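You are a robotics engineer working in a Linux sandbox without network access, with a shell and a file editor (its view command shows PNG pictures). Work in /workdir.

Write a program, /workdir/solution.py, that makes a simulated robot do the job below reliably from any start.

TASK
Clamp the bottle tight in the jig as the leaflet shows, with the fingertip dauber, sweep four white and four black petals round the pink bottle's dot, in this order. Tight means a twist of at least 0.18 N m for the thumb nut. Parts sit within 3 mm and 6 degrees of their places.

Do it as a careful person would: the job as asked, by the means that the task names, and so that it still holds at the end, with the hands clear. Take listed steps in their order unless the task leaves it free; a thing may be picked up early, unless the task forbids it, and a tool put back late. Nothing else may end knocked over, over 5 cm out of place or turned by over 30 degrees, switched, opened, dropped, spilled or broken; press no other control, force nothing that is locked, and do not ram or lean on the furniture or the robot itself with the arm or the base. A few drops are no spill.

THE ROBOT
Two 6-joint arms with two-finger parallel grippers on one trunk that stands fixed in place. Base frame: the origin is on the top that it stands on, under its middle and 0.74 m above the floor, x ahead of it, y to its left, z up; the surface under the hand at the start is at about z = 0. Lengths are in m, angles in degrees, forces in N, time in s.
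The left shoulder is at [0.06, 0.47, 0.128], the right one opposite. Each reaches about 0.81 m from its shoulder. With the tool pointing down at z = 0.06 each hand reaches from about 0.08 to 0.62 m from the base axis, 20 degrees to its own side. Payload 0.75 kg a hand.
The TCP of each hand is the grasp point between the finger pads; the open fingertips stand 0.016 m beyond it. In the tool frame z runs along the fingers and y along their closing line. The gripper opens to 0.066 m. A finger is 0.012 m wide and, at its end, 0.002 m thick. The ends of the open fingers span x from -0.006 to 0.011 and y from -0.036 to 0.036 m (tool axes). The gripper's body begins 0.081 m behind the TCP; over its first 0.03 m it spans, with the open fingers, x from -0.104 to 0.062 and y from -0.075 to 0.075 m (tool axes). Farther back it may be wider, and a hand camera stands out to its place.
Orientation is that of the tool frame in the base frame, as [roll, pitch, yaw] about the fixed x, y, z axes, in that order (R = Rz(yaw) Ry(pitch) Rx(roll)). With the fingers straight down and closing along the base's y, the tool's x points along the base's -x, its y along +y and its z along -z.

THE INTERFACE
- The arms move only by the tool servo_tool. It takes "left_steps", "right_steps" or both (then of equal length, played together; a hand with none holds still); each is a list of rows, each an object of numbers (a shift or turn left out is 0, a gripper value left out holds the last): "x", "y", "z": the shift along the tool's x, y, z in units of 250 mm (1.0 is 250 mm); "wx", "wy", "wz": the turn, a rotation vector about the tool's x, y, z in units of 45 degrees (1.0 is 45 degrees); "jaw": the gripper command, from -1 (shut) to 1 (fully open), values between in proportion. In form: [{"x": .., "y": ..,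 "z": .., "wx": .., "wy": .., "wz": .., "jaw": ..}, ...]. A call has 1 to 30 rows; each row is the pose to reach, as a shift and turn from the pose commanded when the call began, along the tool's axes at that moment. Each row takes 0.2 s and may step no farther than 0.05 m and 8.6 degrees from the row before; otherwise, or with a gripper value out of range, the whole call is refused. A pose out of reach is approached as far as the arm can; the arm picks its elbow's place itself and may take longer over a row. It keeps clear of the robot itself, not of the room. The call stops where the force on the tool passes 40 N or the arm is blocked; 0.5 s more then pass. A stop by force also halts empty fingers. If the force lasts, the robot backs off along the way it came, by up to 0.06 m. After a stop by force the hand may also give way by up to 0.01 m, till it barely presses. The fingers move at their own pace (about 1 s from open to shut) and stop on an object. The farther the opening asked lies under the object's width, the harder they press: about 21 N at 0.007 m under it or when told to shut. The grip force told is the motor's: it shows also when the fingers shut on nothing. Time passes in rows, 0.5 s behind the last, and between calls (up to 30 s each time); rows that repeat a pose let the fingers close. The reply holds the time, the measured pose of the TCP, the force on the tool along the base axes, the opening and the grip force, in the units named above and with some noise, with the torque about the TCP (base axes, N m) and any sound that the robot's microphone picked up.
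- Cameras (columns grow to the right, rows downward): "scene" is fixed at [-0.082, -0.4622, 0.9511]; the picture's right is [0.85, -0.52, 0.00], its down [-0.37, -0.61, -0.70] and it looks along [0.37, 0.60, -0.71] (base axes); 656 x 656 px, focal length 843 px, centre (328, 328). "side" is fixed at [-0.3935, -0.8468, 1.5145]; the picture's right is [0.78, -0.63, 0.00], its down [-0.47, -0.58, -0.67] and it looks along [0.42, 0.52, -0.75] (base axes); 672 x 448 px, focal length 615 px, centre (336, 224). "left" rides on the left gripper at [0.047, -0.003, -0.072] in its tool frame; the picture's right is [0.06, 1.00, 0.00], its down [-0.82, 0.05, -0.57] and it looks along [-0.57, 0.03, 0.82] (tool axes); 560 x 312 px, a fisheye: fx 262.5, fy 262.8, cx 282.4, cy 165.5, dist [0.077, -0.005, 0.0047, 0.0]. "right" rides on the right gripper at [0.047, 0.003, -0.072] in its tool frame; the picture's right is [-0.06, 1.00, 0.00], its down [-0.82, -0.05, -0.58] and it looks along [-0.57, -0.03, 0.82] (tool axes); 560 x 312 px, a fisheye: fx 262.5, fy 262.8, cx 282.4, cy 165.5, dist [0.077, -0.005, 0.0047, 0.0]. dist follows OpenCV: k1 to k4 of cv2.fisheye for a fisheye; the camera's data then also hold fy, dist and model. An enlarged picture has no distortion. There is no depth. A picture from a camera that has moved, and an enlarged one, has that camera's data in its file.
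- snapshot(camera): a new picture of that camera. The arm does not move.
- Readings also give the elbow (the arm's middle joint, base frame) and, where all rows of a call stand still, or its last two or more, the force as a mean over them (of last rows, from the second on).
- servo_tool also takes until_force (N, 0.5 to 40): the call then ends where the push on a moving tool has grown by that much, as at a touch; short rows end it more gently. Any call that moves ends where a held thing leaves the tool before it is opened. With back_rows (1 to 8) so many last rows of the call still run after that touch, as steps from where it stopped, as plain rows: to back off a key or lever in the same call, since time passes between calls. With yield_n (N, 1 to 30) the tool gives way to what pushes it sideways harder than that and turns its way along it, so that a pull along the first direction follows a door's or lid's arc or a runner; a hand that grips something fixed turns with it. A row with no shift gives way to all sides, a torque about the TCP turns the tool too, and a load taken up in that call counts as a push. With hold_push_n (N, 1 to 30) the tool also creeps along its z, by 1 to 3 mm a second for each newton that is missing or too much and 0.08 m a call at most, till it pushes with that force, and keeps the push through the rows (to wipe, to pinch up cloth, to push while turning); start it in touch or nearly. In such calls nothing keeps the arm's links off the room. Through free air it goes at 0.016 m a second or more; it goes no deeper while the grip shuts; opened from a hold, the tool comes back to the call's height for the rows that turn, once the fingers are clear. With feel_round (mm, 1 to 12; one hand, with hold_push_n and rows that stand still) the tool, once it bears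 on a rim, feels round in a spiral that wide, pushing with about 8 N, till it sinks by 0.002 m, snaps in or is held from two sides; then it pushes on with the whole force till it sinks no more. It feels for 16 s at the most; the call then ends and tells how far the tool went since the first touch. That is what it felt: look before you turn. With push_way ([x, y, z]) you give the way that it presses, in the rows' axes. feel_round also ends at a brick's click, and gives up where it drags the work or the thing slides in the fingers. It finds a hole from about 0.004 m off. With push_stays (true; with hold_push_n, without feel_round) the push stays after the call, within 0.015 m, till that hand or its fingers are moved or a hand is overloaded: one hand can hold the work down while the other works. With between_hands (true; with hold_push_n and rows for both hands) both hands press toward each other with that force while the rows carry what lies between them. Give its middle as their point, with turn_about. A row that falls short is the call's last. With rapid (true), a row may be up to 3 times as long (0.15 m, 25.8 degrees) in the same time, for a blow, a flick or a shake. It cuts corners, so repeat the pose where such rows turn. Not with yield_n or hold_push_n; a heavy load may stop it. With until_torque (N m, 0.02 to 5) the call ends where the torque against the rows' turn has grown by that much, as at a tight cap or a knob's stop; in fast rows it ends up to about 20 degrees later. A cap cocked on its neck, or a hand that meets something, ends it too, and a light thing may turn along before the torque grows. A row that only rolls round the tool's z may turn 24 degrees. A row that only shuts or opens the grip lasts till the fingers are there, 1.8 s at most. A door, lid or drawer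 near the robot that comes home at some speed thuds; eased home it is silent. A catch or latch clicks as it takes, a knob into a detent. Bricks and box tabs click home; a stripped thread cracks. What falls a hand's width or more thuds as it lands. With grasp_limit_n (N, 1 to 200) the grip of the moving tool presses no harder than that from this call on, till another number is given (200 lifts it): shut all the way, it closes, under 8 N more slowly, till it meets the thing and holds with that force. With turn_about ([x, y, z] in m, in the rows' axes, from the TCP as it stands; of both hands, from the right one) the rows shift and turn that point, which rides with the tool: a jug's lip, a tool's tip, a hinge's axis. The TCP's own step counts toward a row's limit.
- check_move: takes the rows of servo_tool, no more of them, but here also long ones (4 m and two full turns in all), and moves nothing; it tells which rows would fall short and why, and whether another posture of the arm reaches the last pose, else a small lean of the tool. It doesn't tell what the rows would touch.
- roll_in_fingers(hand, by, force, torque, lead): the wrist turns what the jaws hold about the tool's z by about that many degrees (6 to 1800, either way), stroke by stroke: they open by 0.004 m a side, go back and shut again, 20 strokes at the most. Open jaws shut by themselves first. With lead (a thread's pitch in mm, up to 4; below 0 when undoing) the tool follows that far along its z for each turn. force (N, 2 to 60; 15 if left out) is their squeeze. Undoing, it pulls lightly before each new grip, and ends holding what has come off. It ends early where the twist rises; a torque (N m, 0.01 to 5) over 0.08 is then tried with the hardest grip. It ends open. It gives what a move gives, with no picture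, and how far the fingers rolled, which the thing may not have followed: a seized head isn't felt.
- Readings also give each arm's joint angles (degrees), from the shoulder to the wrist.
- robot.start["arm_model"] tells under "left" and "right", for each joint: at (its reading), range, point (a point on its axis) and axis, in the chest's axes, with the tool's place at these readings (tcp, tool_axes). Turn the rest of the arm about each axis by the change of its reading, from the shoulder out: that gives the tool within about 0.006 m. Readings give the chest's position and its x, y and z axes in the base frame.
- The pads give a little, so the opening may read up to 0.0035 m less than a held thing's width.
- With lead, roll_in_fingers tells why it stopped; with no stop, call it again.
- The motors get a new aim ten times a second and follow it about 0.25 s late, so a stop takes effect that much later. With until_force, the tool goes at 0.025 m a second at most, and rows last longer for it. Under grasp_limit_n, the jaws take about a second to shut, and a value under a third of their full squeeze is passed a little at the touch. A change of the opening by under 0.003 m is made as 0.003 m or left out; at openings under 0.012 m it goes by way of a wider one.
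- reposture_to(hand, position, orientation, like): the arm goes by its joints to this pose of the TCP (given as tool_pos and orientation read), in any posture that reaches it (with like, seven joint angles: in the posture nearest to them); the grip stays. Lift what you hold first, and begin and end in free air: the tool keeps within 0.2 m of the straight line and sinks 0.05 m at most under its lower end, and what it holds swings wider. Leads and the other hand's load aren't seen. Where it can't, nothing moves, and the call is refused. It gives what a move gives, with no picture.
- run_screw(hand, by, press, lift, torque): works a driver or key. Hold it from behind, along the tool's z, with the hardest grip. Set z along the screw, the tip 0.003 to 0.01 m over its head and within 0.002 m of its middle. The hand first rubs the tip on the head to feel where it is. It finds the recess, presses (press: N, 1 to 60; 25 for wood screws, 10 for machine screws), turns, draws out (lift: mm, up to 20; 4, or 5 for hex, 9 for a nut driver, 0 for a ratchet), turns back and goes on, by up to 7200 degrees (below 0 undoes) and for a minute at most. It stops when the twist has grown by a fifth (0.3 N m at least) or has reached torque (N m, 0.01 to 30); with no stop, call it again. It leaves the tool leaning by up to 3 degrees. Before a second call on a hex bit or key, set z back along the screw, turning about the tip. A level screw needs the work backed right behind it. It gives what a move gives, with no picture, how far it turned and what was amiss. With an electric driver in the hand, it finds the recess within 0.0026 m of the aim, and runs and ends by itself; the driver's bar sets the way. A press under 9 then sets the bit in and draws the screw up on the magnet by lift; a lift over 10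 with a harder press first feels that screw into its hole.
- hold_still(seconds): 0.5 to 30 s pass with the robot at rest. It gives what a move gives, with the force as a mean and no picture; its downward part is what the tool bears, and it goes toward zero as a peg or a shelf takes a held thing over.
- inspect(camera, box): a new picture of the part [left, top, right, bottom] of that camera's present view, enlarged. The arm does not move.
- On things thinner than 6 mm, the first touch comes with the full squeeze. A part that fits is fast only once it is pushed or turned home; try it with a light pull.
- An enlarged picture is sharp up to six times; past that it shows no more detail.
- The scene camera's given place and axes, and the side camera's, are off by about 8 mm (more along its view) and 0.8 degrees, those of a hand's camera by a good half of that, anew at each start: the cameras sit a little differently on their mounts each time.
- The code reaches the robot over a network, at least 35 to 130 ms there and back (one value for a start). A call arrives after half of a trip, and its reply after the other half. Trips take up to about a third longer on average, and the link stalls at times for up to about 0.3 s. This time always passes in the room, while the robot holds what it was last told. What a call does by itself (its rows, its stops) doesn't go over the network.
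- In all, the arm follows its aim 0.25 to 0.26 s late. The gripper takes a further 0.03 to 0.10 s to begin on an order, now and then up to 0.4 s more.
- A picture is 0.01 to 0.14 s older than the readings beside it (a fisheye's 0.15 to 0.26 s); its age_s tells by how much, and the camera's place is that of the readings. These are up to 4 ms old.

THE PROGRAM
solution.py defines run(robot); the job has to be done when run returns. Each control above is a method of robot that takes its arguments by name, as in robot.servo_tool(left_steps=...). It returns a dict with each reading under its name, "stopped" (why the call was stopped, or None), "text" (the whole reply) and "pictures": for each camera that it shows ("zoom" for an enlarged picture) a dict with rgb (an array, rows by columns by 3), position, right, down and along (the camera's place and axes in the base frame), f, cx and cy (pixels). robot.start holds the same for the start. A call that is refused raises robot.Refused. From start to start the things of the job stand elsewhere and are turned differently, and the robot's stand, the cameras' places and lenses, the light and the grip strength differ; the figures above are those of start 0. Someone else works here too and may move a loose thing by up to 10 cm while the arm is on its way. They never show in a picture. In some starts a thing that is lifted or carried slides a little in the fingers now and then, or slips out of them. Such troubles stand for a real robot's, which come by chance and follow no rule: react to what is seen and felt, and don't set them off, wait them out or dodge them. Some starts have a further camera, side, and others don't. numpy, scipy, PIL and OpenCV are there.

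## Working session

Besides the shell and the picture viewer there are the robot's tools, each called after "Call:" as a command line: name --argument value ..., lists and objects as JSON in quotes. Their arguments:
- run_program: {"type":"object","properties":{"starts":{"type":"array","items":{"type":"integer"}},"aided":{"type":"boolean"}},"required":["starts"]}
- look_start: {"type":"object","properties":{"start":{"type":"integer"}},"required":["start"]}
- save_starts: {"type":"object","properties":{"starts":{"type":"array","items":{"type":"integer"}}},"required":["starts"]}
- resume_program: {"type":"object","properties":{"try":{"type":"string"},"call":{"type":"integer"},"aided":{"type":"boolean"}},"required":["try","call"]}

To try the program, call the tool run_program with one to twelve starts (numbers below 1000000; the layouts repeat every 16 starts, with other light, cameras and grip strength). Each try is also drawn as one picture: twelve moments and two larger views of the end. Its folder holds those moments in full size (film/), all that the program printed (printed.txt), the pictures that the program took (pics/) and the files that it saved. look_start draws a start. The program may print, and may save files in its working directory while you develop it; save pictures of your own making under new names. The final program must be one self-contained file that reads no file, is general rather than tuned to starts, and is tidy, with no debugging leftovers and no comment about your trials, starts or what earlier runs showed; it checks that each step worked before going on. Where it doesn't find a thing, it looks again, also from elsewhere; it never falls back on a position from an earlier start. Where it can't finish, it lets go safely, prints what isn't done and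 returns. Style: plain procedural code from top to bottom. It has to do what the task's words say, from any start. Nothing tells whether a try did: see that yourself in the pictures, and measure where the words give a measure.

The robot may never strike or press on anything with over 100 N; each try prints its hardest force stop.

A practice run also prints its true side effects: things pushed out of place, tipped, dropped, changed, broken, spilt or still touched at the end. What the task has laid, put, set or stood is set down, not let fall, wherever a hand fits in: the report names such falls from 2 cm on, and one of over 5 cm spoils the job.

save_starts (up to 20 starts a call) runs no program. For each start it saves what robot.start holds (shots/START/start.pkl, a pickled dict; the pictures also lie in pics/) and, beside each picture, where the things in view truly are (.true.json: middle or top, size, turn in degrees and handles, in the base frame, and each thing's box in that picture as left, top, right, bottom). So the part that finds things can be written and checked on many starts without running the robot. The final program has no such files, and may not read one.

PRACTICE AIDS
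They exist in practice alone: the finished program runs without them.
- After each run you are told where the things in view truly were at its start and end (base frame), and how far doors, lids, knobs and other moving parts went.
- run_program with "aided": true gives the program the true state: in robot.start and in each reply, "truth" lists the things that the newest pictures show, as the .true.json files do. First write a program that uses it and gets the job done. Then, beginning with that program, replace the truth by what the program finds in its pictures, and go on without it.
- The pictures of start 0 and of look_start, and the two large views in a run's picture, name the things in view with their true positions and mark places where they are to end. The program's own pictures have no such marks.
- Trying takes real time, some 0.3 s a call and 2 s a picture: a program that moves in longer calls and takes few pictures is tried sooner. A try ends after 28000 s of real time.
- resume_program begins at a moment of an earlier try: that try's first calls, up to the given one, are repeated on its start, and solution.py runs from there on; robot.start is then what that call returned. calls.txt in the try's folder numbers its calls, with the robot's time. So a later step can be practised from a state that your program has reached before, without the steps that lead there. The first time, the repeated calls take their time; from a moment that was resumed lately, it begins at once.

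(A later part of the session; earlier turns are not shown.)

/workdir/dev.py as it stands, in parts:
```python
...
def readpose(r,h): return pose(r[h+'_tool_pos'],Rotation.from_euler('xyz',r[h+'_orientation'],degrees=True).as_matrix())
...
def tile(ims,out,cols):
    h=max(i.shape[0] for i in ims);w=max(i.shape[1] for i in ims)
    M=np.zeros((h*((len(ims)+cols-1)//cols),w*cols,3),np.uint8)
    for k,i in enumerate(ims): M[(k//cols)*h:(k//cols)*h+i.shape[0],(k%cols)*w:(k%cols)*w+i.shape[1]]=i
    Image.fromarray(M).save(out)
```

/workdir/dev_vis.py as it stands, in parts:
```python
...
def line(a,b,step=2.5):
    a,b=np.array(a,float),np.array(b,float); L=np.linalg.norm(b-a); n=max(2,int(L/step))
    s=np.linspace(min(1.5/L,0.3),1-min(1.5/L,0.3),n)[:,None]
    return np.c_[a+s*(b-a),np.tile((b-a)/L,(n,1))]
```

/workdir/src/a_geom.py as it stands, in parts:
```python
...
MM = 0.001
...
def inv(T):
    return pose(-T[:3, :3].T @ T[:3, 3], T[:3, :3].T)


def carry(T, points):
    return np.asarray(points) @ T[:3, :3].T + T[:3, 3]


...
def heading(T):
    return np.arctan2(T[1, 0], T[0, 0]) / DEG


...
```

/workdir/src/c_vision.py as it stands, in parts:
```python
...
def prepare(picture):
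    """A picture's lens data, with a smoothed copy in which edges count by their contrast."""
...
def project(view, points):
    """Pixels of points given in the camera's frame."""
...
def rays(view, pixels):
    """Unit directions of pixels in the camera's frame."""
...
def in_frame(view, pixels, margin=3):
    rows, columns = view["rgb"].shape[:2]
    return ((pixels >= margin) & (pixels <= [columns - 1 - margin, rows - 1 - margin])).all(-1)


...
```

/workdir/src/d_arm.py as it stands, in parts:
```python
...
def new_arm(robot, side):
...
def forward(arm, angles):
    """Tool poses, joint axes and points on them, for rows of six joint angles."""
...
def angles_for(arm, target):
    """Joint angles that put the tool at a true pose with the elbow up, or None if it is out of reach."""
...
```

View /tmp/a.png

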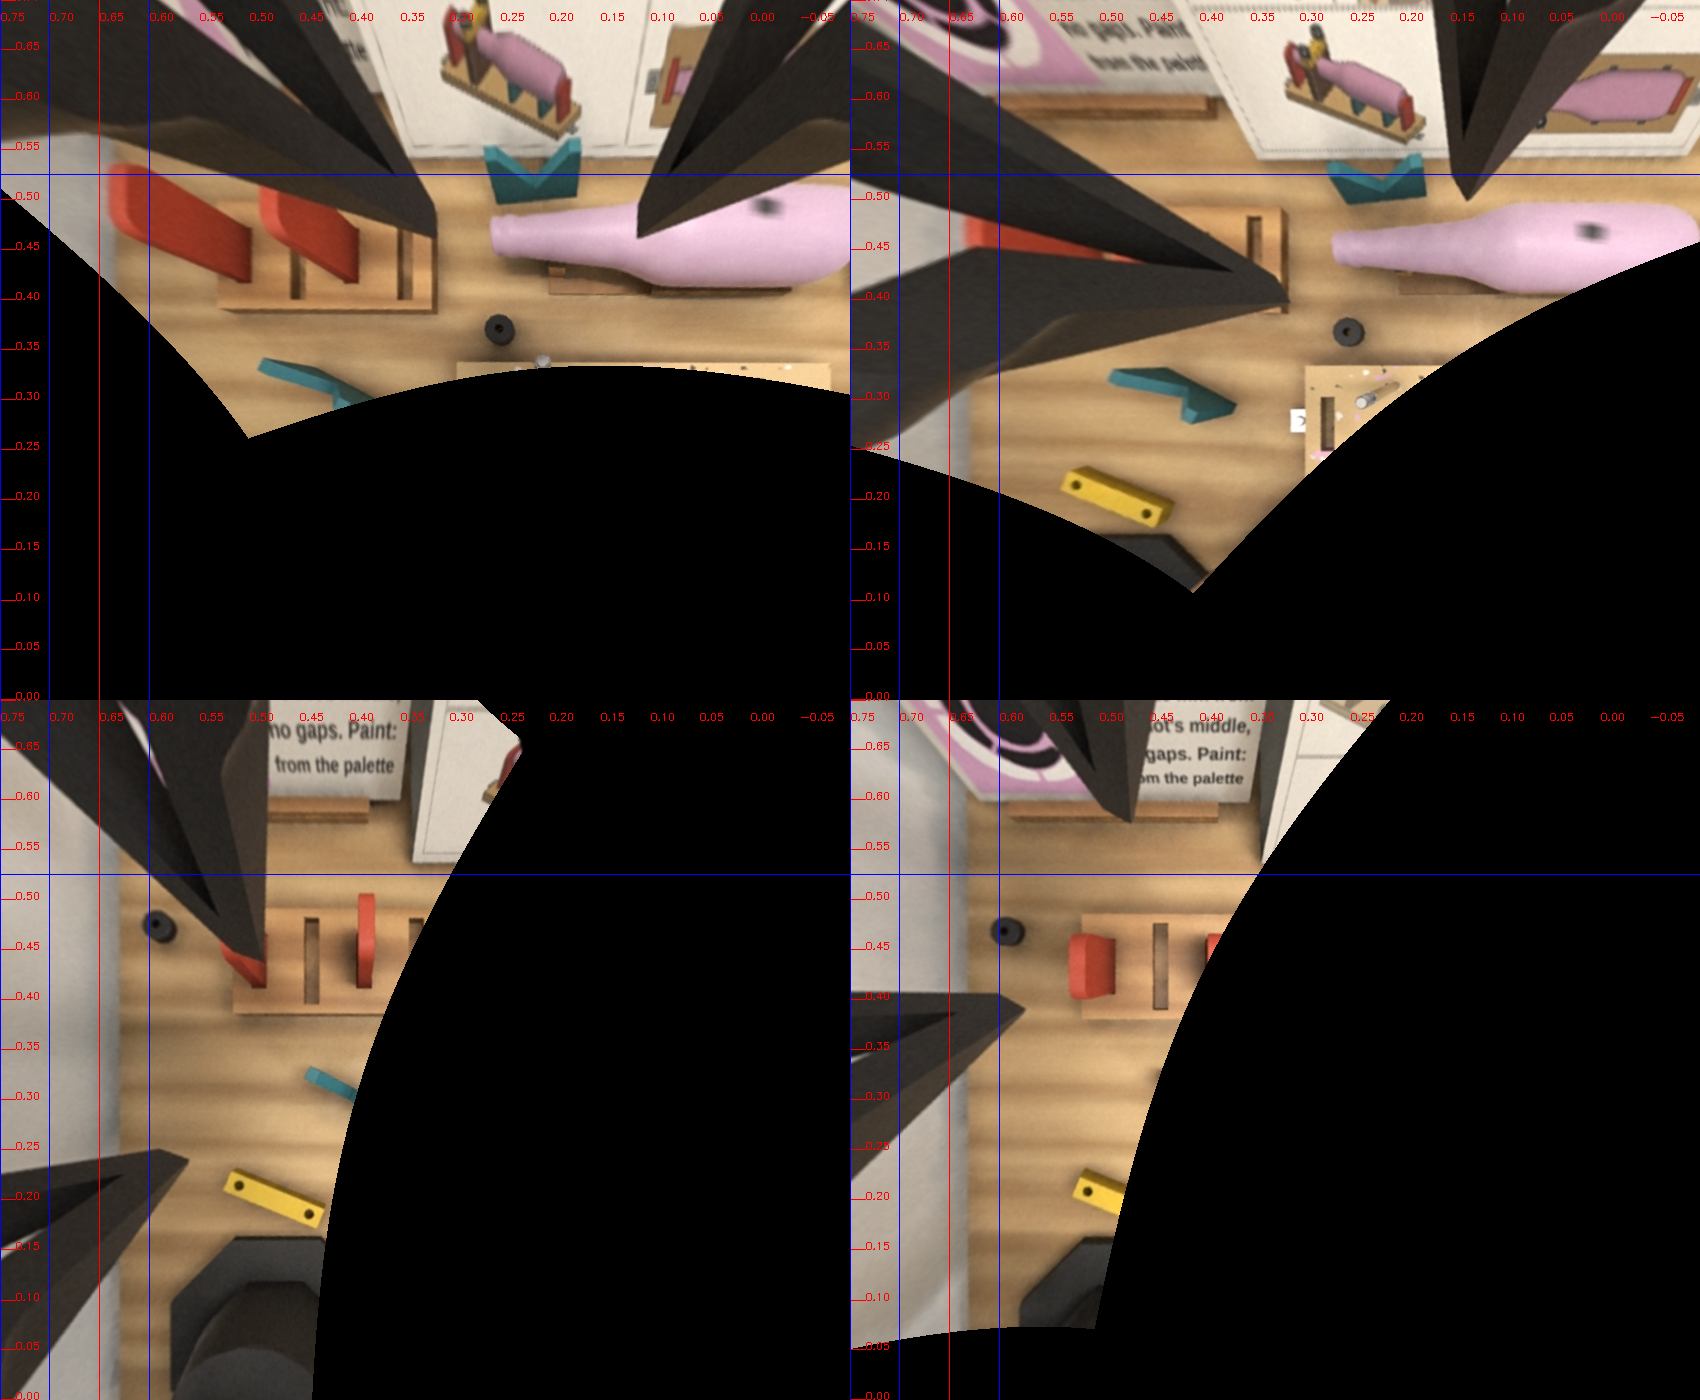

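View /tmp/b.png

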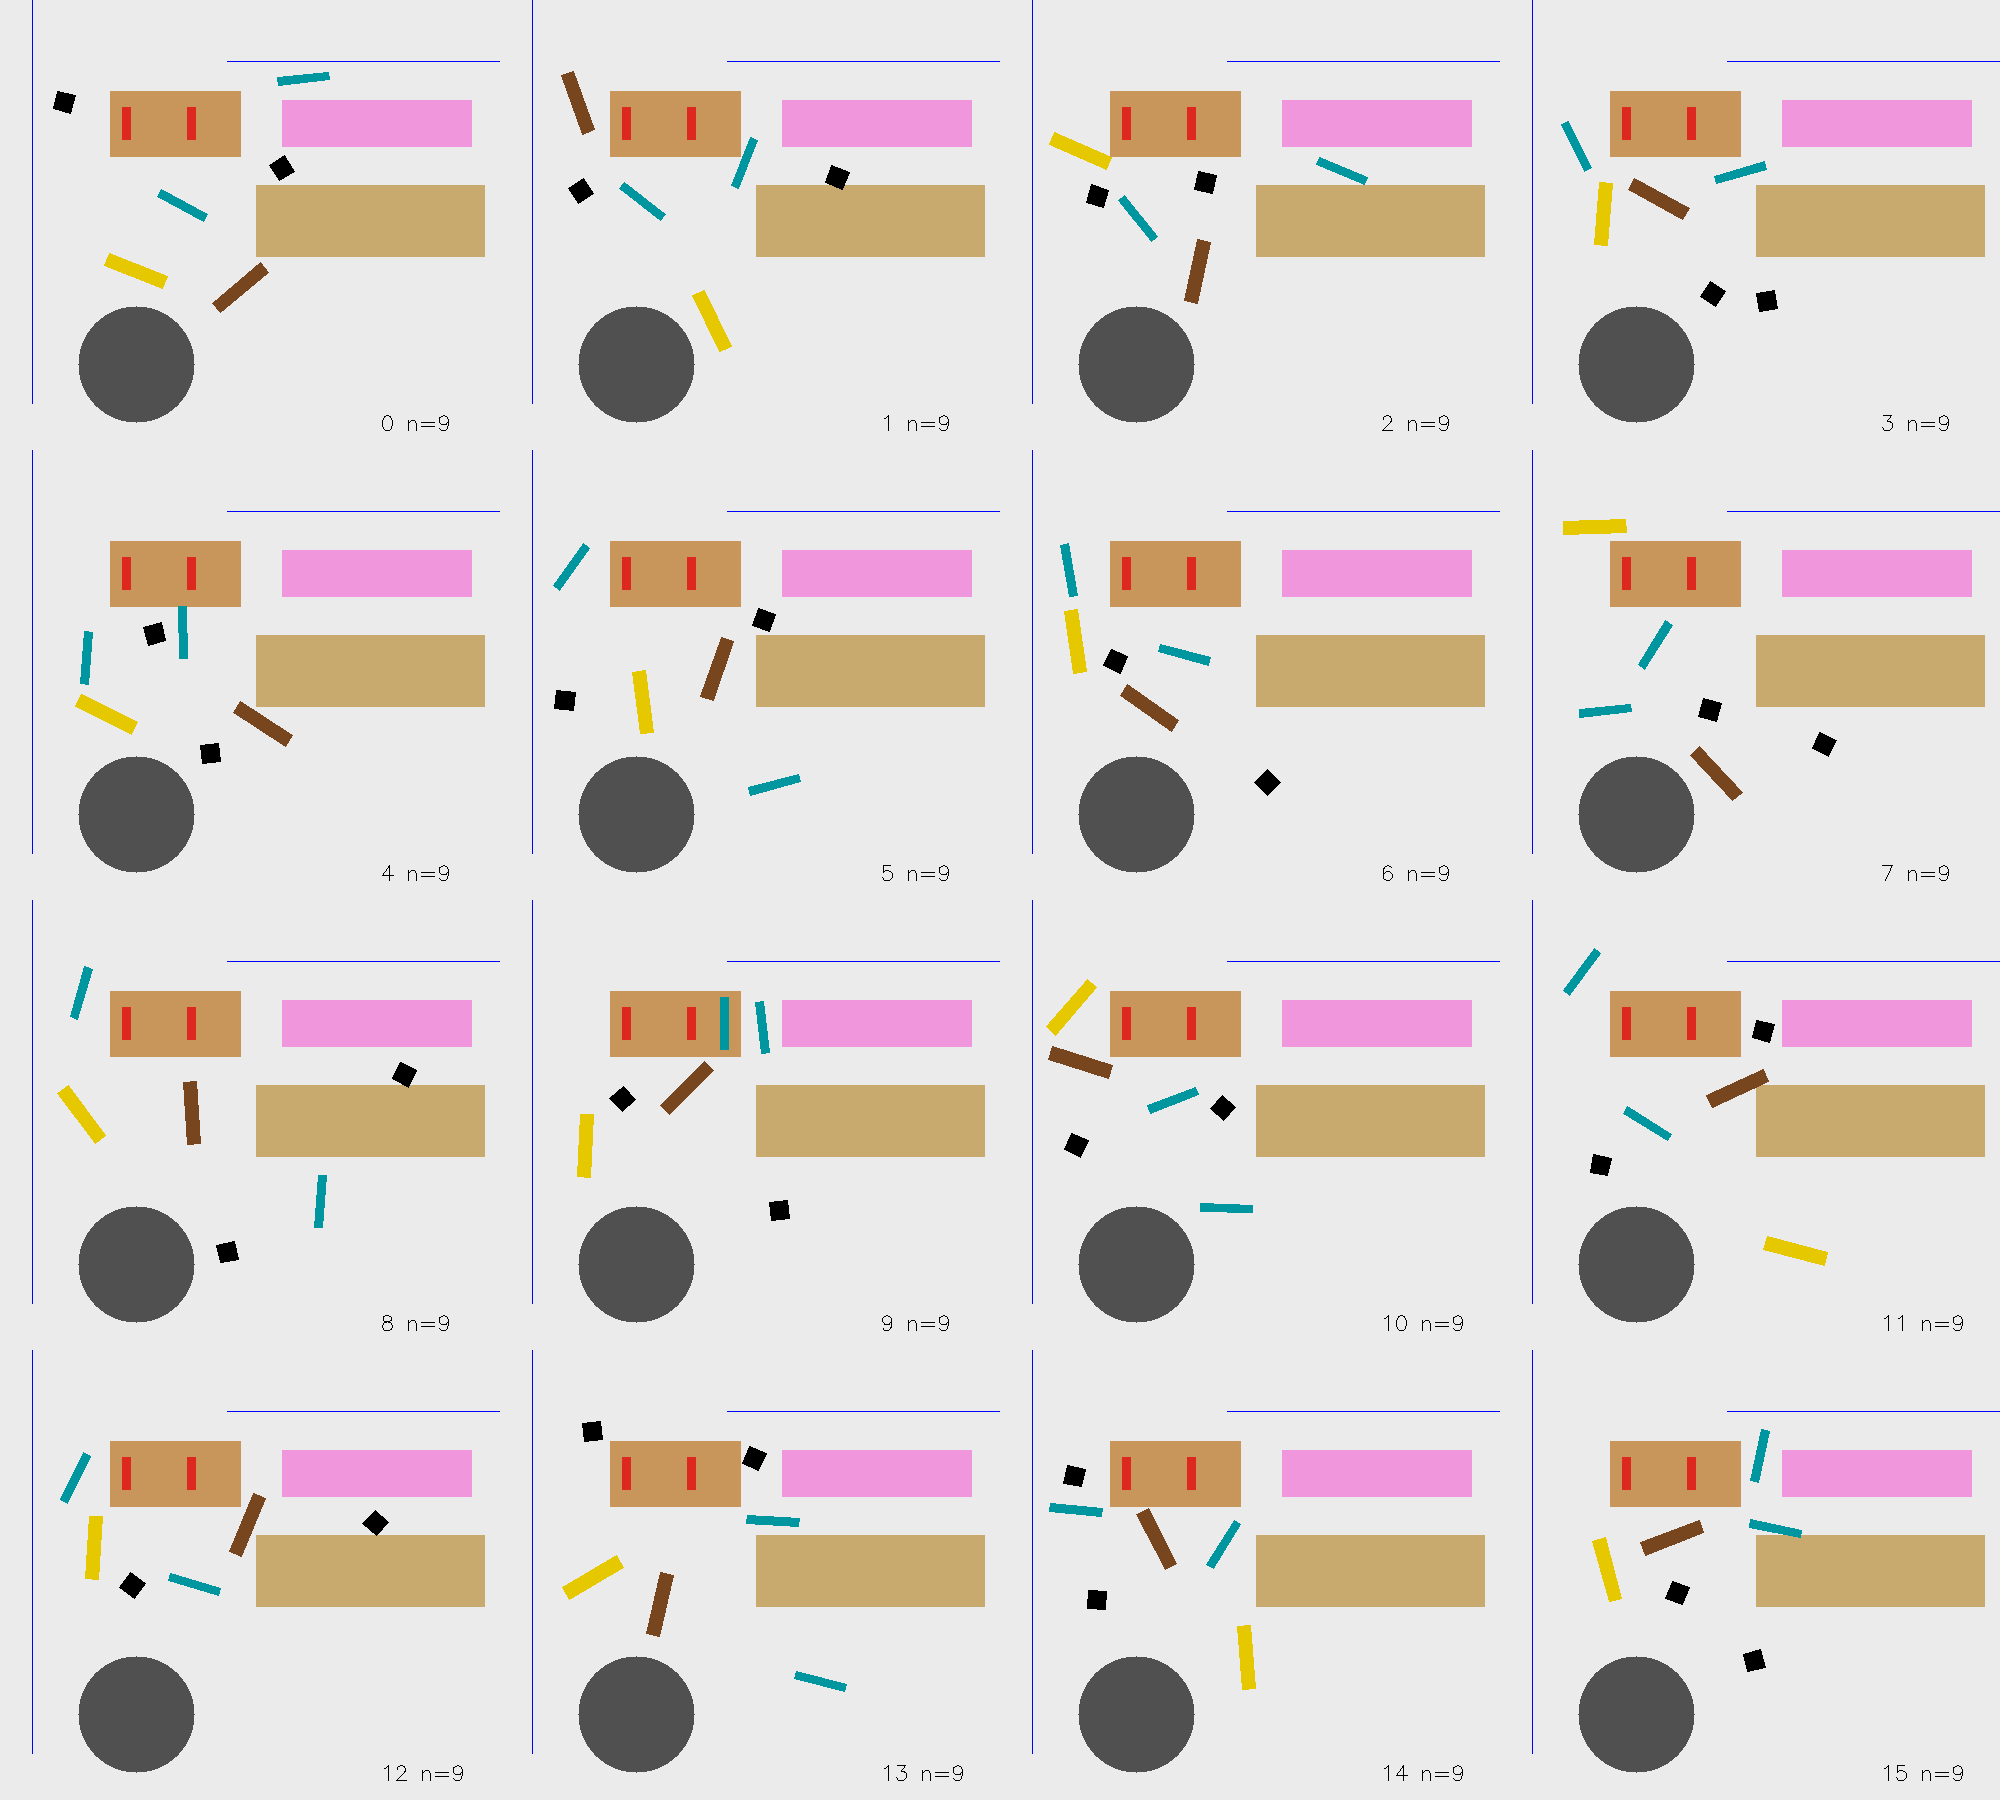

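```bash
cd /workdir; cat > /tmp/o2.py <<'E'
exec(open('/workdir/dev.py').read())
st=pickle.load(open('shots/0/start.pkl','rb'))
a=cv2.resize(st['pictures']['side']['rgb'],None,fx=2,fy=2,interpolation=cv2.INTER_CUBIC)
b=cv2.resize(st['pictures']['scene']['rgb'][:330,:500],None,fx=2.6,fy=2.6,interpolation=cv2.INTER_CUBIC)
tile([a,b],'/tmp/a.png',1)
print(st.keys()); print(st['arm_model']['left'])
E
python3 /tmp/o2.py
```

```text
dict_keys(['stopped', 'text', 't', 'left_tool_pos', 'left_orientation', 'left_force', 'left_moment', 'left_opening', 'left_grip_force', 'left_joint angles', 'left_elbow', 'right_tool_pos', 'right_orientation', 'right_force', 'right_moment', 'right_opening', 'right_grip_force', 'right_joint angles', 'right_elbow', 'chest position', 'chest axes', 'pictures', 'arm_model'])
{'at': [29.33, -8.02, 0.0, 75.3, 0.08, 113.46, 29.21], 'range': [[-175.0, 175.0], [-104.0, 70.0], [0.0, 0.0], [2.0, 178.0], [-175.0, 175.0], [-105.0, 126.0], [-175.0, 175.0]], 'point': [[0.06, 0.47, -0.048], [0.06, 0.47, 0.0], [0.06, 0.47, 0.0], [0.0749, 0.4616, 0.3054], [0.2358, 0.3712, 0.3826], [0.3162, 0.3261, 0.4213], [0.3149, 0.3266, 0.3165]], 'axis': [[0.0, 0.0, -1.0], [0.4898, 0.8718, 0.0], [0.0, 0.0, 0.0], [0.4898, 0.8718, 0.0], [-0.8042, 0.4518, -0.3862], [0.4903, 0.8715, -0.0013], [0.012, -0.0052, 0.9999]], 'slides': [False, False, False, False, False, False, False], 'tcp': [0.3139, 0.3271, 0.2215], 'tool_axes': [[-0.9999, 0.0018, 0.0112], [0.0018, 1.0, 0.0052], [-0.0112, 0.0052, -0.9999]]}
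```

View /tmp/a.png

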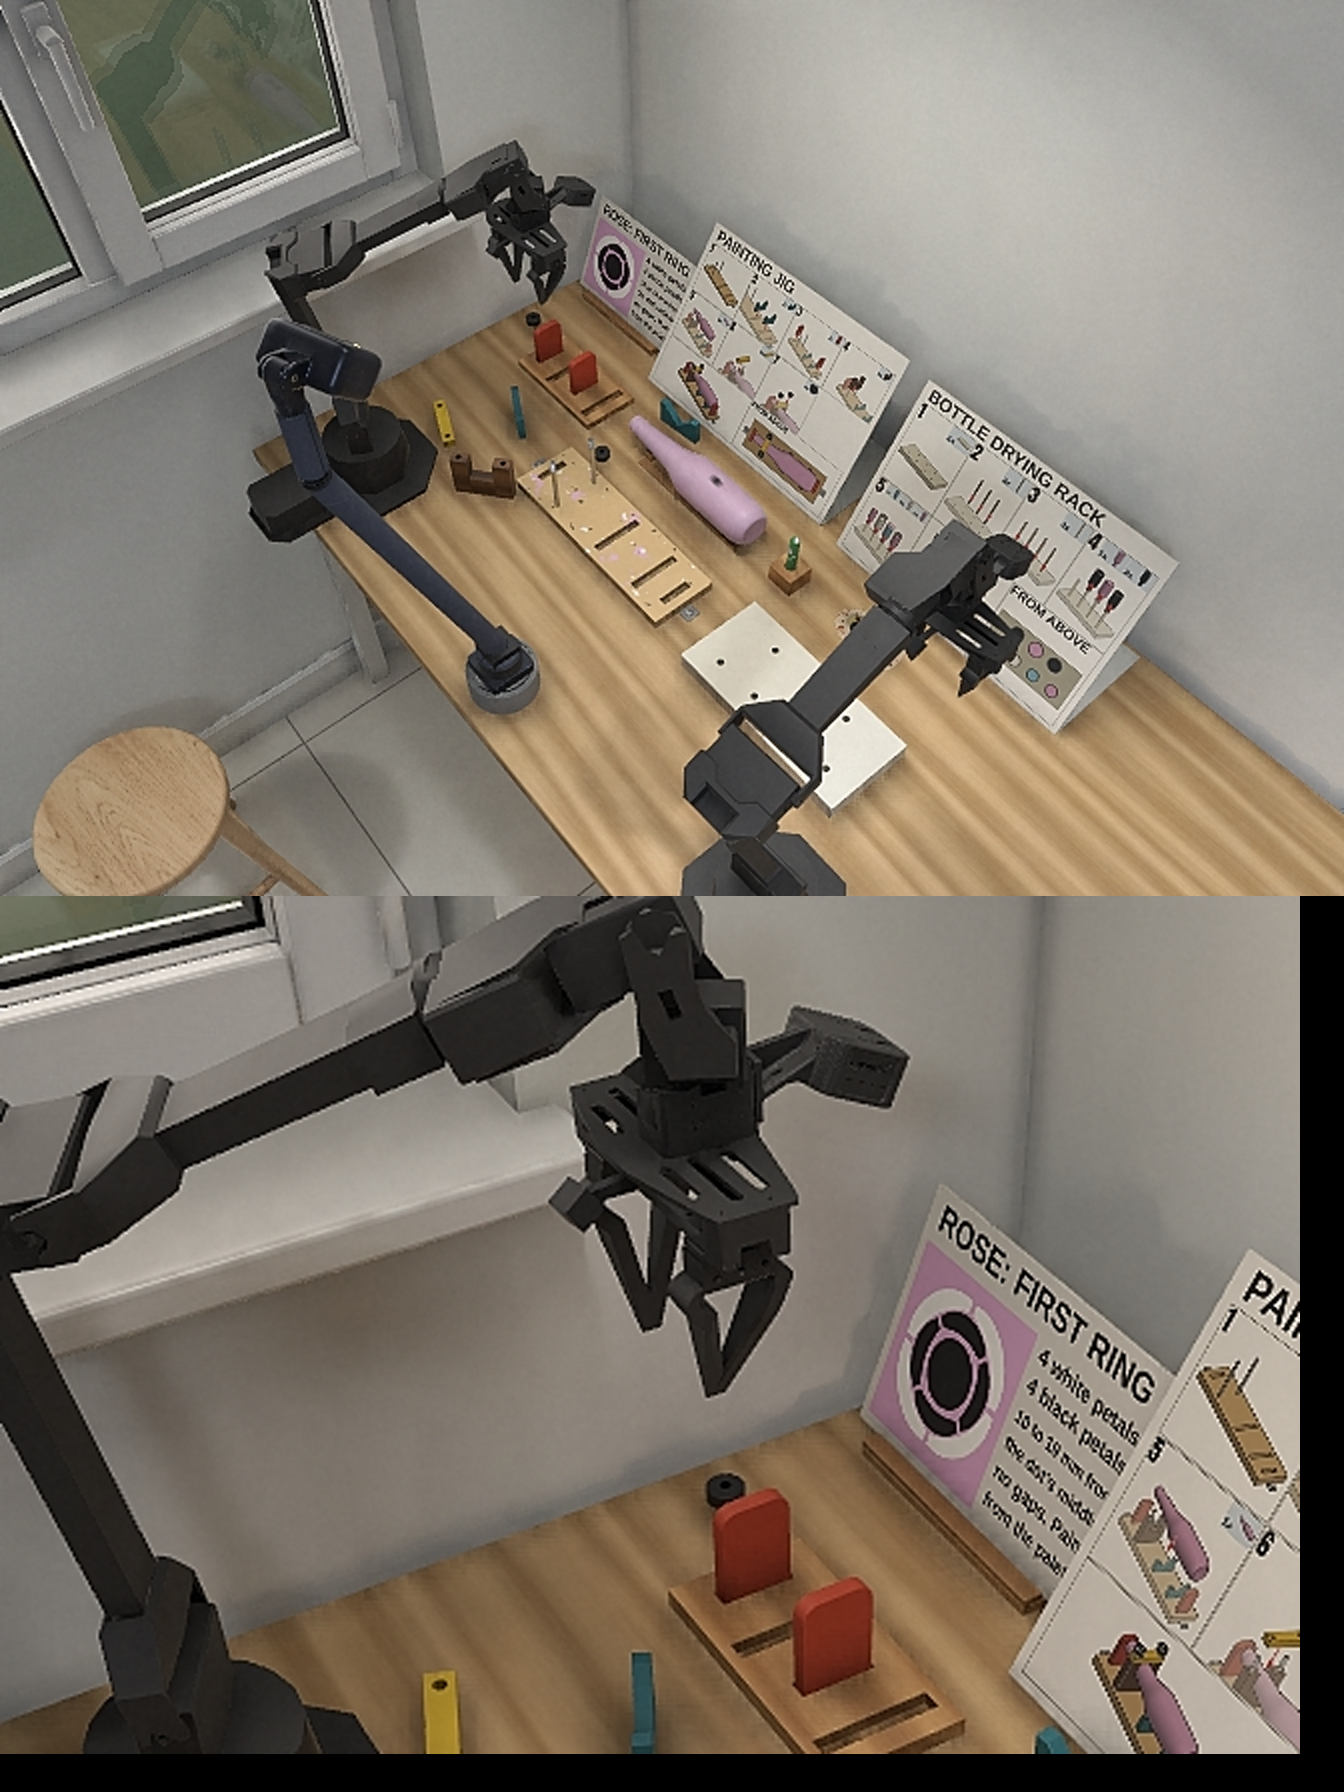

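```bash
cd /workdir; cat > /tmp/o3.py <<'E'
exec(open('/workdir/dev.py').read())
st=pickle.load(open('shots/0/start.pkl','rb'))
A=prepare(st['pictures']['side']);B=prepare(st['pictures']['scene'])
pa=lambda u,v:np.array([u/2,v/2]);pb=lambda u,v:np.array([u/2.6,(v-896)/2.6])
ray=lambda V,p:V['told'][:3,:3]@rays(V,p)
def meet(V,p,k,val): r=ray(V,p);o=V['told'][:3,3];return o+r*(val-o[k])/r[k]
# corner line
ra=ray(A,pa(631,100));rb=ray(B,pb(1036,1050));oa=A['told'][:3,3];ob=B['told'][:3,3]
t=np.linalg.solve(np.c_[ra[:2],-rb[:2]],(ob-oa)[:2]);print('corner',oa+t[0]*ra)
print('floor line',meet(A,pa(290,716),2,-0.74),meet(A,pa(10,872),2,-0.74))
print('table edge',meet(A,pa(480,338),2,0),meet(A,pa(260,450),2,0),meet(B,pb(600,1503),2,0))
for name,(a1,a2),(b1,b2) in (('sill top front',((0,433),(440,217)),((50,1322),(575,1157))),('sill low',((0,446),(440,231)),((60,1354),(545,1207)))):
    ra=ray(A,pa(*a2));rb=ray(B,pb(*b2));t=np.linalg.solve(np.c_[ra[1:],-rb[1:]],(ob-oa)[1:]);print(name,oa+t[0]*ra,ob+t[1]*rb)
for n,p,q in(('leaflet top',(717,224),(1250,1250)),('rose top',(604,198),(942,1186)),('leaflet foot',(649,381),(1012,1672)),('rose foot',(580,286),(862,1415))):
    ra=ray(A,pa(*p));rb=ray(B,pb(*q));t=np.linalg.lstsq(np.c_[ra,-rb],ob-oa,rcond=None)[0];print(n,oa+t[0]*ra,ob+t[1]*rb)
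E
python3 /tmp/o3.py; ls runs/004_start0/pics | head -50; ls runs/008_start0/film
```

```text
corner [ 2.86  3.49 -1.92]
floor line [-0.2   0.64 -0.74] [-0.76  0.67 -0.74]
table edge [ 0.36  0.63 -0.  ] [-0.07  0.63  0.  ] [0.38 0.63 0.  ]
sill top front [0.38 0.76 0.18] [0.45 0.76 0.18]
sill low [0.38 0.76 0.14] [0.42 0.76 0.14]
leaflet top [0.72 0.4  0.22] [0.73 0.39 0.21]
rose top [0.7  0.7  0.11] [0.7  0.69 0.11]
leaflet foot [ 0.62  0.48 -0.16] [ 0.63  0.48 -0.16]
rose foot [ 0.63  0.7  -0.08] [ 0.64  0.7  -0.07]
000_left.json
000_left.png
000_right.json
000_right.png
000_scene.json
000_scene.png
000_side.json
000_side.png
003_left.json
003_left.png
004_zoom.json
004_zoom.png
007_left.json
007_left.png
008_zoom.json
008_zoom.png
010_left.json
010_left.png
011_zoom.json
011_zoom.png
013_left.json
013_left.png
014_zoom.json
014_zoom.png
017_left.json
017_left.png
018_zoom.json
018_zoom.png
022_zoom.json
022_zoom.png
023_zoom.json
023_zoom.png
025_zoom.json
025_zoom.png
026_zoom.json
026_zoom.png
029_zoom.json
029_zoom.png
030_zoom.json
030_zoom.png
032_left.json
032_left.png
035_left.json
035_left.png
037_left.json
037_left.png
040_left.json
040_left.png
042_left.json
042_left.png
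00_0s.png
01_20s.png
02_37s.png
03_58s.png
04_79s.png
05_93s.png
06_115s.png
07_131s.png
08_155s.png
09_190s.png
10_211s.png
11_237s.png
```

```bash
cd /workdir; cat > /tmp/o4.py <<'E'
exec(open('/workdir/dev.py').read())
boxes=[((-28,26),(-75,75),(-125,-81)),((35,62),(-16,16),(-90,-62)),((-104,-55),(-23,23),(-140,-88)),((-35,35),(-38,38),(-235,-125)),((-28,26),(33+5,33+34),(-81,-38)),((-28,26),(-33-34,-33-5),(-81,-38))]
ims=[]
for s in (0,1,2,3,4,5,6,7,8,9,10,11):
    st=pickle.load(open(f'shots/{s}/start.pkl','rb'))
    for cam in ('scene',):
        V=prepare(st['pictures'][cam])
        for h in('left','right'):
            T=readpose(st,h);c=project(V,carry(inv(V['told']),carry(T,[0,0,-0.09])))
            if not in_frame(V,c,60): continue
            k=2.2;im=cv2.resize(V['rgb'],None,fx=k,fy=k,interpolation=cv2.INTER_CUBIC)
            im=(255*(im/255.)**0.6).astype(np.uint8)
            for b in boxes:
                P=np.array([(x,y,z) for x in b[0] for y in b[1] for z in b[2]])*MM
                px=project(V,carry(inv(V['told'])@T,P))*k
                for i in range(8):
                    for j in(1,2,4):
                        if not i&j: cv2.line(im,tuple(px[i].astype(int)),tuple(px[i|j].astype(int)),(255,60,0),1,cv2.LINE_AA)
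            for y in(33,-33):
                cv2.circle(im,tuple((project(V,carry(inv(V['told'])@T,np.array([4,y,15.5])*MM))*k).astype(int)),3,(0,255,0),-1)
            im=cv2.copyMakeBorder(im,330,330,330,330,0);u,v=(c*k).astype(int)+330
            ims.append(im[v-330:v+330,u-330:u+330])
print(len(ims));tile(ims[:6],'/tmp/a.png',3)
E
python3 /tmp/o4.py
```

```text
12
```

View /tmp/a.png

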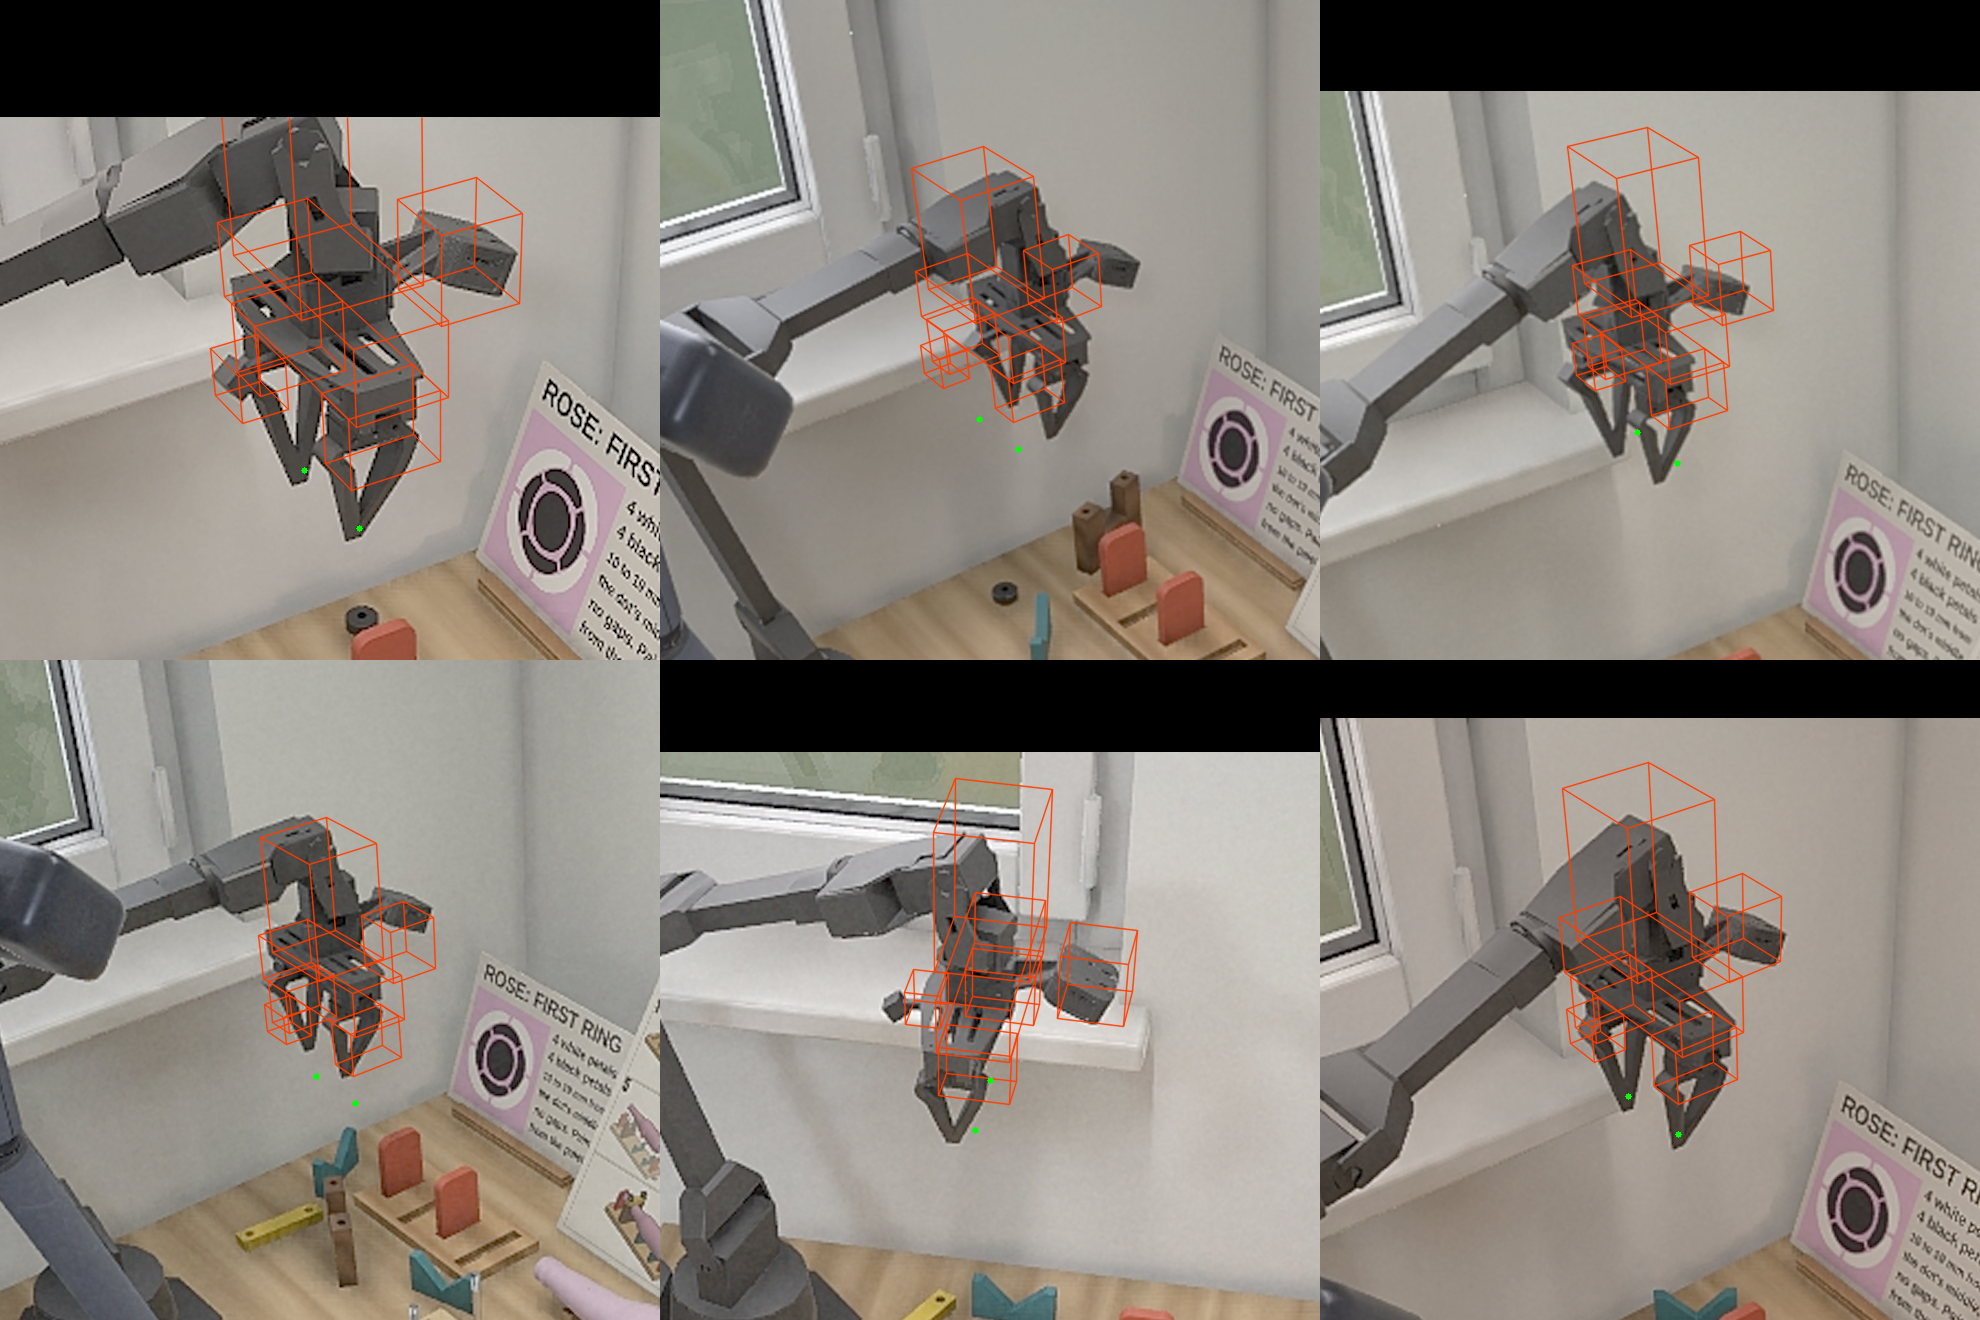

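```bash
cd /workdir; grep -h STOP runs/008_start*/printed.txt runs/007_start*/printed.txt; head -c 600 runs/008_start0/calls.txt; grep -n -i "block\|stop" runs/008_start0/calls.txt | cut -c1-300 | head; cat > /tmp/o5.py <<'E'
exec(open('/workdir/dev.py').read())
class R: pass
for s in (0,2):
    r=R();r.start=pickle.load(open(f'shots/{s}/start.pkl','rb'));arm=new_arm(r,'left')
    D=pickle.load(open(f'runs/008_start{s}/log.pkl','rb'))
    for i,l in enumerate(D['log']):
        if l['name'] in('dauber','palette'): continue
        T=prepare(l['wide'])['told']@inv(arm['mount']);q=angles_for(arm,T)
        if q is not None:
            el=forward(arm,q)[2][0,2]
            if q[1]<-15: print(s,i,l['name'],T[:3,3],round(heading(T)),q,el)
E
python3 /tmp/o5.py
```

```text
STOP stopped in row 20 (left hand): the arm was blocked (upper arm on something outside); the commanded pose is now the measured one [0.13 0.37 0.16] [0.17 0.36 0.16] 126.17613805695954
STOP stopped in row 4 (left hand): the arm was blocked (upper arm on something outside); the commanded pose is now the measured one [0.09 0.31 0.15] [0.17 0.36 0.16] 176.17613805695953
STOP stopped in row 6 (left hand): the arm was blocked (upper arm on something outside); the commanded pose is now the measured one [0.15 0.4  0.12] [0.15 0.45 0.12] -129.59933674420785
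STOP stopped in row 19 (left hand): the arm was blocked (upper arm on something outside); the commanded pose is now the measured one [0.13 0.41 0.17] [0.15 0.41 0.16] 146.4965630175858
STOP stopped in row 4 (left hand): the arm was blocked (upper arm on something outside); the commanded pose is now the measured one [0.11 0.34 0.17] [0.15 0.41 0.16] -163.5034369824142
1 3.0 s servo_tool
2 4.4 s servo_tool
3 4.4 s snapshot
4 6.0 s inspect
5 7.8 s servo_tool
6 7.9 s snapshot
7 8.0 s inspect
8 9.8 s servo_tool
9 9.8 s snapshot
10 9.9 s inspect
11 10.9 s servo_tool
12 11.1 s snapshot
13 14.8 s servo_tool
14 14.9 s snapshot
15 19.9 s servo_tool
16 20.0 s snapshot
17 24.3 s servo_tool
18 24.4 s snapshot
19 31.9 s servo_tool
20 31.9 s snapshot
21 37.4 s servo_tool
22 37.5 s snapshot
23 40.8 s servo_tool
24 40.9 s snapshot
25 40.9 s inspect
26 44.1 s servo_tool
27 44.2 s snapshot
28 44.3 s inspect
29 49.5 s servo_tool
30 49.7 s snapshot
31 49.8 s inspect
32 53.6 s 0 3 jig [0.22 0.29 0.18] 150 [ 50.74 -21.91 120.93  -2.34  81.95  21.25] [0.02 0.51 0.43]
0 10 bottle saddle [0.23 0.42 0.15] 163 [ 17.7  -32.29 134.32  -2.9   79.11   1.7 ] [-0.04  0.5   0.41]
0 11 bottle saddle [0.23 0.36 0.14] -147 [ 39.7  -27.49 133.12  -7.48  75.37  74.5 ] [-0.01  0.52  0.42]
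0 12 bottle saddle [0.28 0.45 0.16] 114 [ 14.47 -20.27 123.91 -10.28  83.52 -50.24] [0.01 0.48 0.43]
0 18 neck rest [0.17 0.36 0.16] 120 [ 46.72 -37.79 135.32  -3.32  84.07 -12.95] [-0.03  0.57  0.4 ]
0 19 neck rest [0.18 0.36 0.16] 133 [ 46.97 -37.52 135.3   -3.75  83.73   0.31] [-0.03  0.57  0.4 ]
0 20 neck rest [0.19 0.37 0.18] 77 [ 50.04 -32.74 130.63 -10.83  89.63 -52.63] [-0.01  0.56  0.41]
0 21 neck rest [0.24 0.35 0.17] 25 [  35.24  -24.66  126.34   -2.79   80.13 -118.76] [0.   0.51 0.43]
0 22 clamp bar [0.13 0.47 0.14] -180 [  1.53 -59.55 148.65  -1.94  91.95   1.83] [-0.17  0.48  0.33]
0 23 clamp bar [0.15 0.46 0.13] -143 [ 17.22 -53.19 148.57  -4.99  87.52  55.08] [-0.14  0.53  0.36]
0 24 clamp bar [0.16 0.52 0.15] 131 [ -5.33 -43.85 142.34 -10.75  88.8  -53.97] [-0.1   0.45  0.39]
0 34 wall [0.2  0.45 0.22] -120 [ 12.02 -41.67 125.68  -2.24  97.09  72.14] [-0.09  0.5   0.39]
0 35 wall [0.32 0.45 0.22] -110 [  7.01 -16.56 109.05  -2.38  90.    77.06] [0.03 0.47 0.43]
2 3 jig [0.21 0.28 0.19] 149 [ 53.77 -22.94 119.39  -3.5   82.86  22.85] [0.02 0.52 0.43]
2 8 bottle saddle [0.2  0.47 0.16] 177 [  3.77 -41.72 137.58  -2.14  84.17   1.33] [-0.09  0.48  0.39]
2 9 bottle saddle [0.23 0.4  0.15] -133 [ 31.15 -33.05 134.86  -8.51  78.82  80.03] [-0.04  0.53  0.41]
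2 10 bottle saddle [0.24 0.51 0.18] 128 [ -0.06 -29.5  128.62 -11.43  86.84 -51.54] [-0.04  0.47  0.42]
2 21 neck rest [0.15 0.42 0.17] 146 [ 33.92 -47.19 138.75  -2.82  92.67  -0.36] [-0.09  0.57  0.38]
2 22 neck rest [0.16 0.42 0.17] 167 [ 35.01 -45.94 138.68  -3.73  91.84  22.34] [-0.08  0.57  0.38]
2 23 neck rest [0.19 0.44 0.19] 97 [ 31.36 -41.07 132.98 -11.83  94.7  -51.83] [-0.07  0.55  0.39]
2 24 neck rest [0.25 0.45 0.18] 44 [  10.18  -31.45  128.88   -4.08   83.42 -124.94] [-0.04  0.49  0.42]
2 25 thumb nut [0.26 0.39 0.15] 157 [ 24.95 -24.73 129.16  -4.2   75.71   2.8 ] [-0.    0.5   0.43]
2 26 thumb nut [0.26 0.32 0.14] -154 [ 44.18 -17.88 126.35  -9.02  71.2   73.57] [0.03 0.49 0.43]
2 34 wall [0.2  0.45 0.22] -121 [ 12.97 -42.12 125.97  -3.16  96.    71.58] [-0.09  0.51  0.39]
2 35 wall [0.32 0.45 0.22] -112 [  7.36 -17.35 109.7   -3.64  89.06  75.34] [0.03 0.47 0.43]
```

```bash
cd /workdir; cat > /tmp/o6.py <<'E'
exec(open('/workdir/dev.py').read())
ims=[]
for s in range(16):
    st=pickle.load(open(f'shots/{s}/start.pkl','rb'))
    V=prepare(st['pictures']['scene']);im=V['rgb'].copy()
    print(s,V['told'][:3,3],V['told'][:3,2],V['f'],im.shape,'side' in st['pictures'],st['left_tool_pos'],st['right_tool_pos'])
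    for y,z,c in((0.58,0.33,(255,0,0)),(0.58,0.29,(255,0,0)),(0.625,0,(0,0,255))):
        px=project(V,carry(inv(V['told']),np.array([[-0.1,y,z],[0.33,y,z]])));cv2.line(im,tuple(px[0].astype(int)),tuple(px[1].astype(int)),c,1,cv2.LINE_AA)
    ims.append(cv2.resize(im,(500,500),interpolation=cv2.INTER_AREA))
tile(ims,'/tmp/a.png',4)
E
python3 /tmp/o6.py
```

```text
0 [-0.08 -0.46  0.95] [ 0.37  0.6  -0.71] 842.7 (656, 656, 3) True [0.3139, 0.3269, 0.3494] [0.3007, -0.4701, 0.325]
1 [-0.32 -0.7   1.11] [ 0.47  0.57 -0.67] 768.1 (656, 656, 3) True [0.3441, 0.4859, 0.2667] [0.3006, -0.4702, 0.3251]
2 [-0.29 -0.75  1.09] [ 0.45  0.61 -0.66] 812.7 (656, 656, 3) True [0.3408, 0.4686, 0.3442] [0.3006, -0.4705, 0.3251]
3 [-0.43 -0.77  1.08] [ 0.52  0.6  -0.61] 754.3 (656, 656, 3) True [0.3131, 0.4181, 0.2667] [0.3008, -0.4695, 0.3249]
4 [ 0.51 -0.85  1.25] [-0.13  0.68 -0.72] 901.2 (656, 656, 3) True [0.2771, 0.4167, 0.3378] [0.3008, -0.4701, 0.3252]
5 [-0.22 -0.39  1.03] [ 0.44  0.54 -0.72] 720.4 (656, 656, 3) True [0.3499, 0.4823, 0.3369] [0.3007, -0.4696, 0.3249]
6 [-0.26 -0.45  0.98] [ 0.45  0.58 -0.68] 726.1 (656, 656, 3) True [0.3596, 0.3884, 0.2664] [0.3007, -0.4706, 0.3252]
7 [-0.4  -0.85  1.03] [ 0.49  0.65 -0.58] 775.9 (656, 656, 3) True [0.3263, 0.4767, 0.2668] [0.3007, -0.4698, 0.3251]
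8 [-0.1  -0.63  0.9 ] [ 0.43  0.59 -0.68] 747.6 (656, 656, 3) True [0.2766, 0.3137, 0.3213] [0.3008, -0.4704, 0.3249]
9 [-0.11 -0.48  0.93] [ 0.43  0.59 -0.68] 901.2 (656, 656, 3) True [0.3455, 0.3659, 0.3168] [0.3006, -0.4698, 0.3252]
10 [-0.33 -0.5   0.84] [ 0.52  0.62 -0.59] 714.7 (656, 656, 3) True [0.3669, 0.436, 0.2662] [0.3007, -0.4706, 0.3247]
11 [-0.27 -0.59  0.78] [ 0.61  0.6  -0.52] 542.4 (656, 656, 3) True [0.3311, 0.4799, 0.2963] [0.3007, -0.4698, 0.3251]
12 [-0.26 -0.73  1.16] [ 0.42  0.59 -0.69] 849.6 (656, 656, 3) True [0.3215, 0.4872, 0.3205] [0.3009, -0.4699, 0.3252]
13 [-0.18 -0.71  0.82] [ 0.42  0.7  -0.58] 606.2 (656, 656, 3) True [0.2662, 0.3689, 0.3601] [0.3005, -0.4698, 0.3252]
14 [-0.06 -0.51  0.92] [ 0.36  0.65 -0.67] 888.6 (656, 656, 3) True [0.2547, 0.3323, 0.359] [0.3007, -0.4693, 0.3253]
15 [-0.43 -0.8   1.  ] [ 0.58  0.59 -0.56] 901.2 (656, 656, 3) True [0.2905, 0.3015, 0.3453] [0.3006, -0.4701, 0.3253]
```

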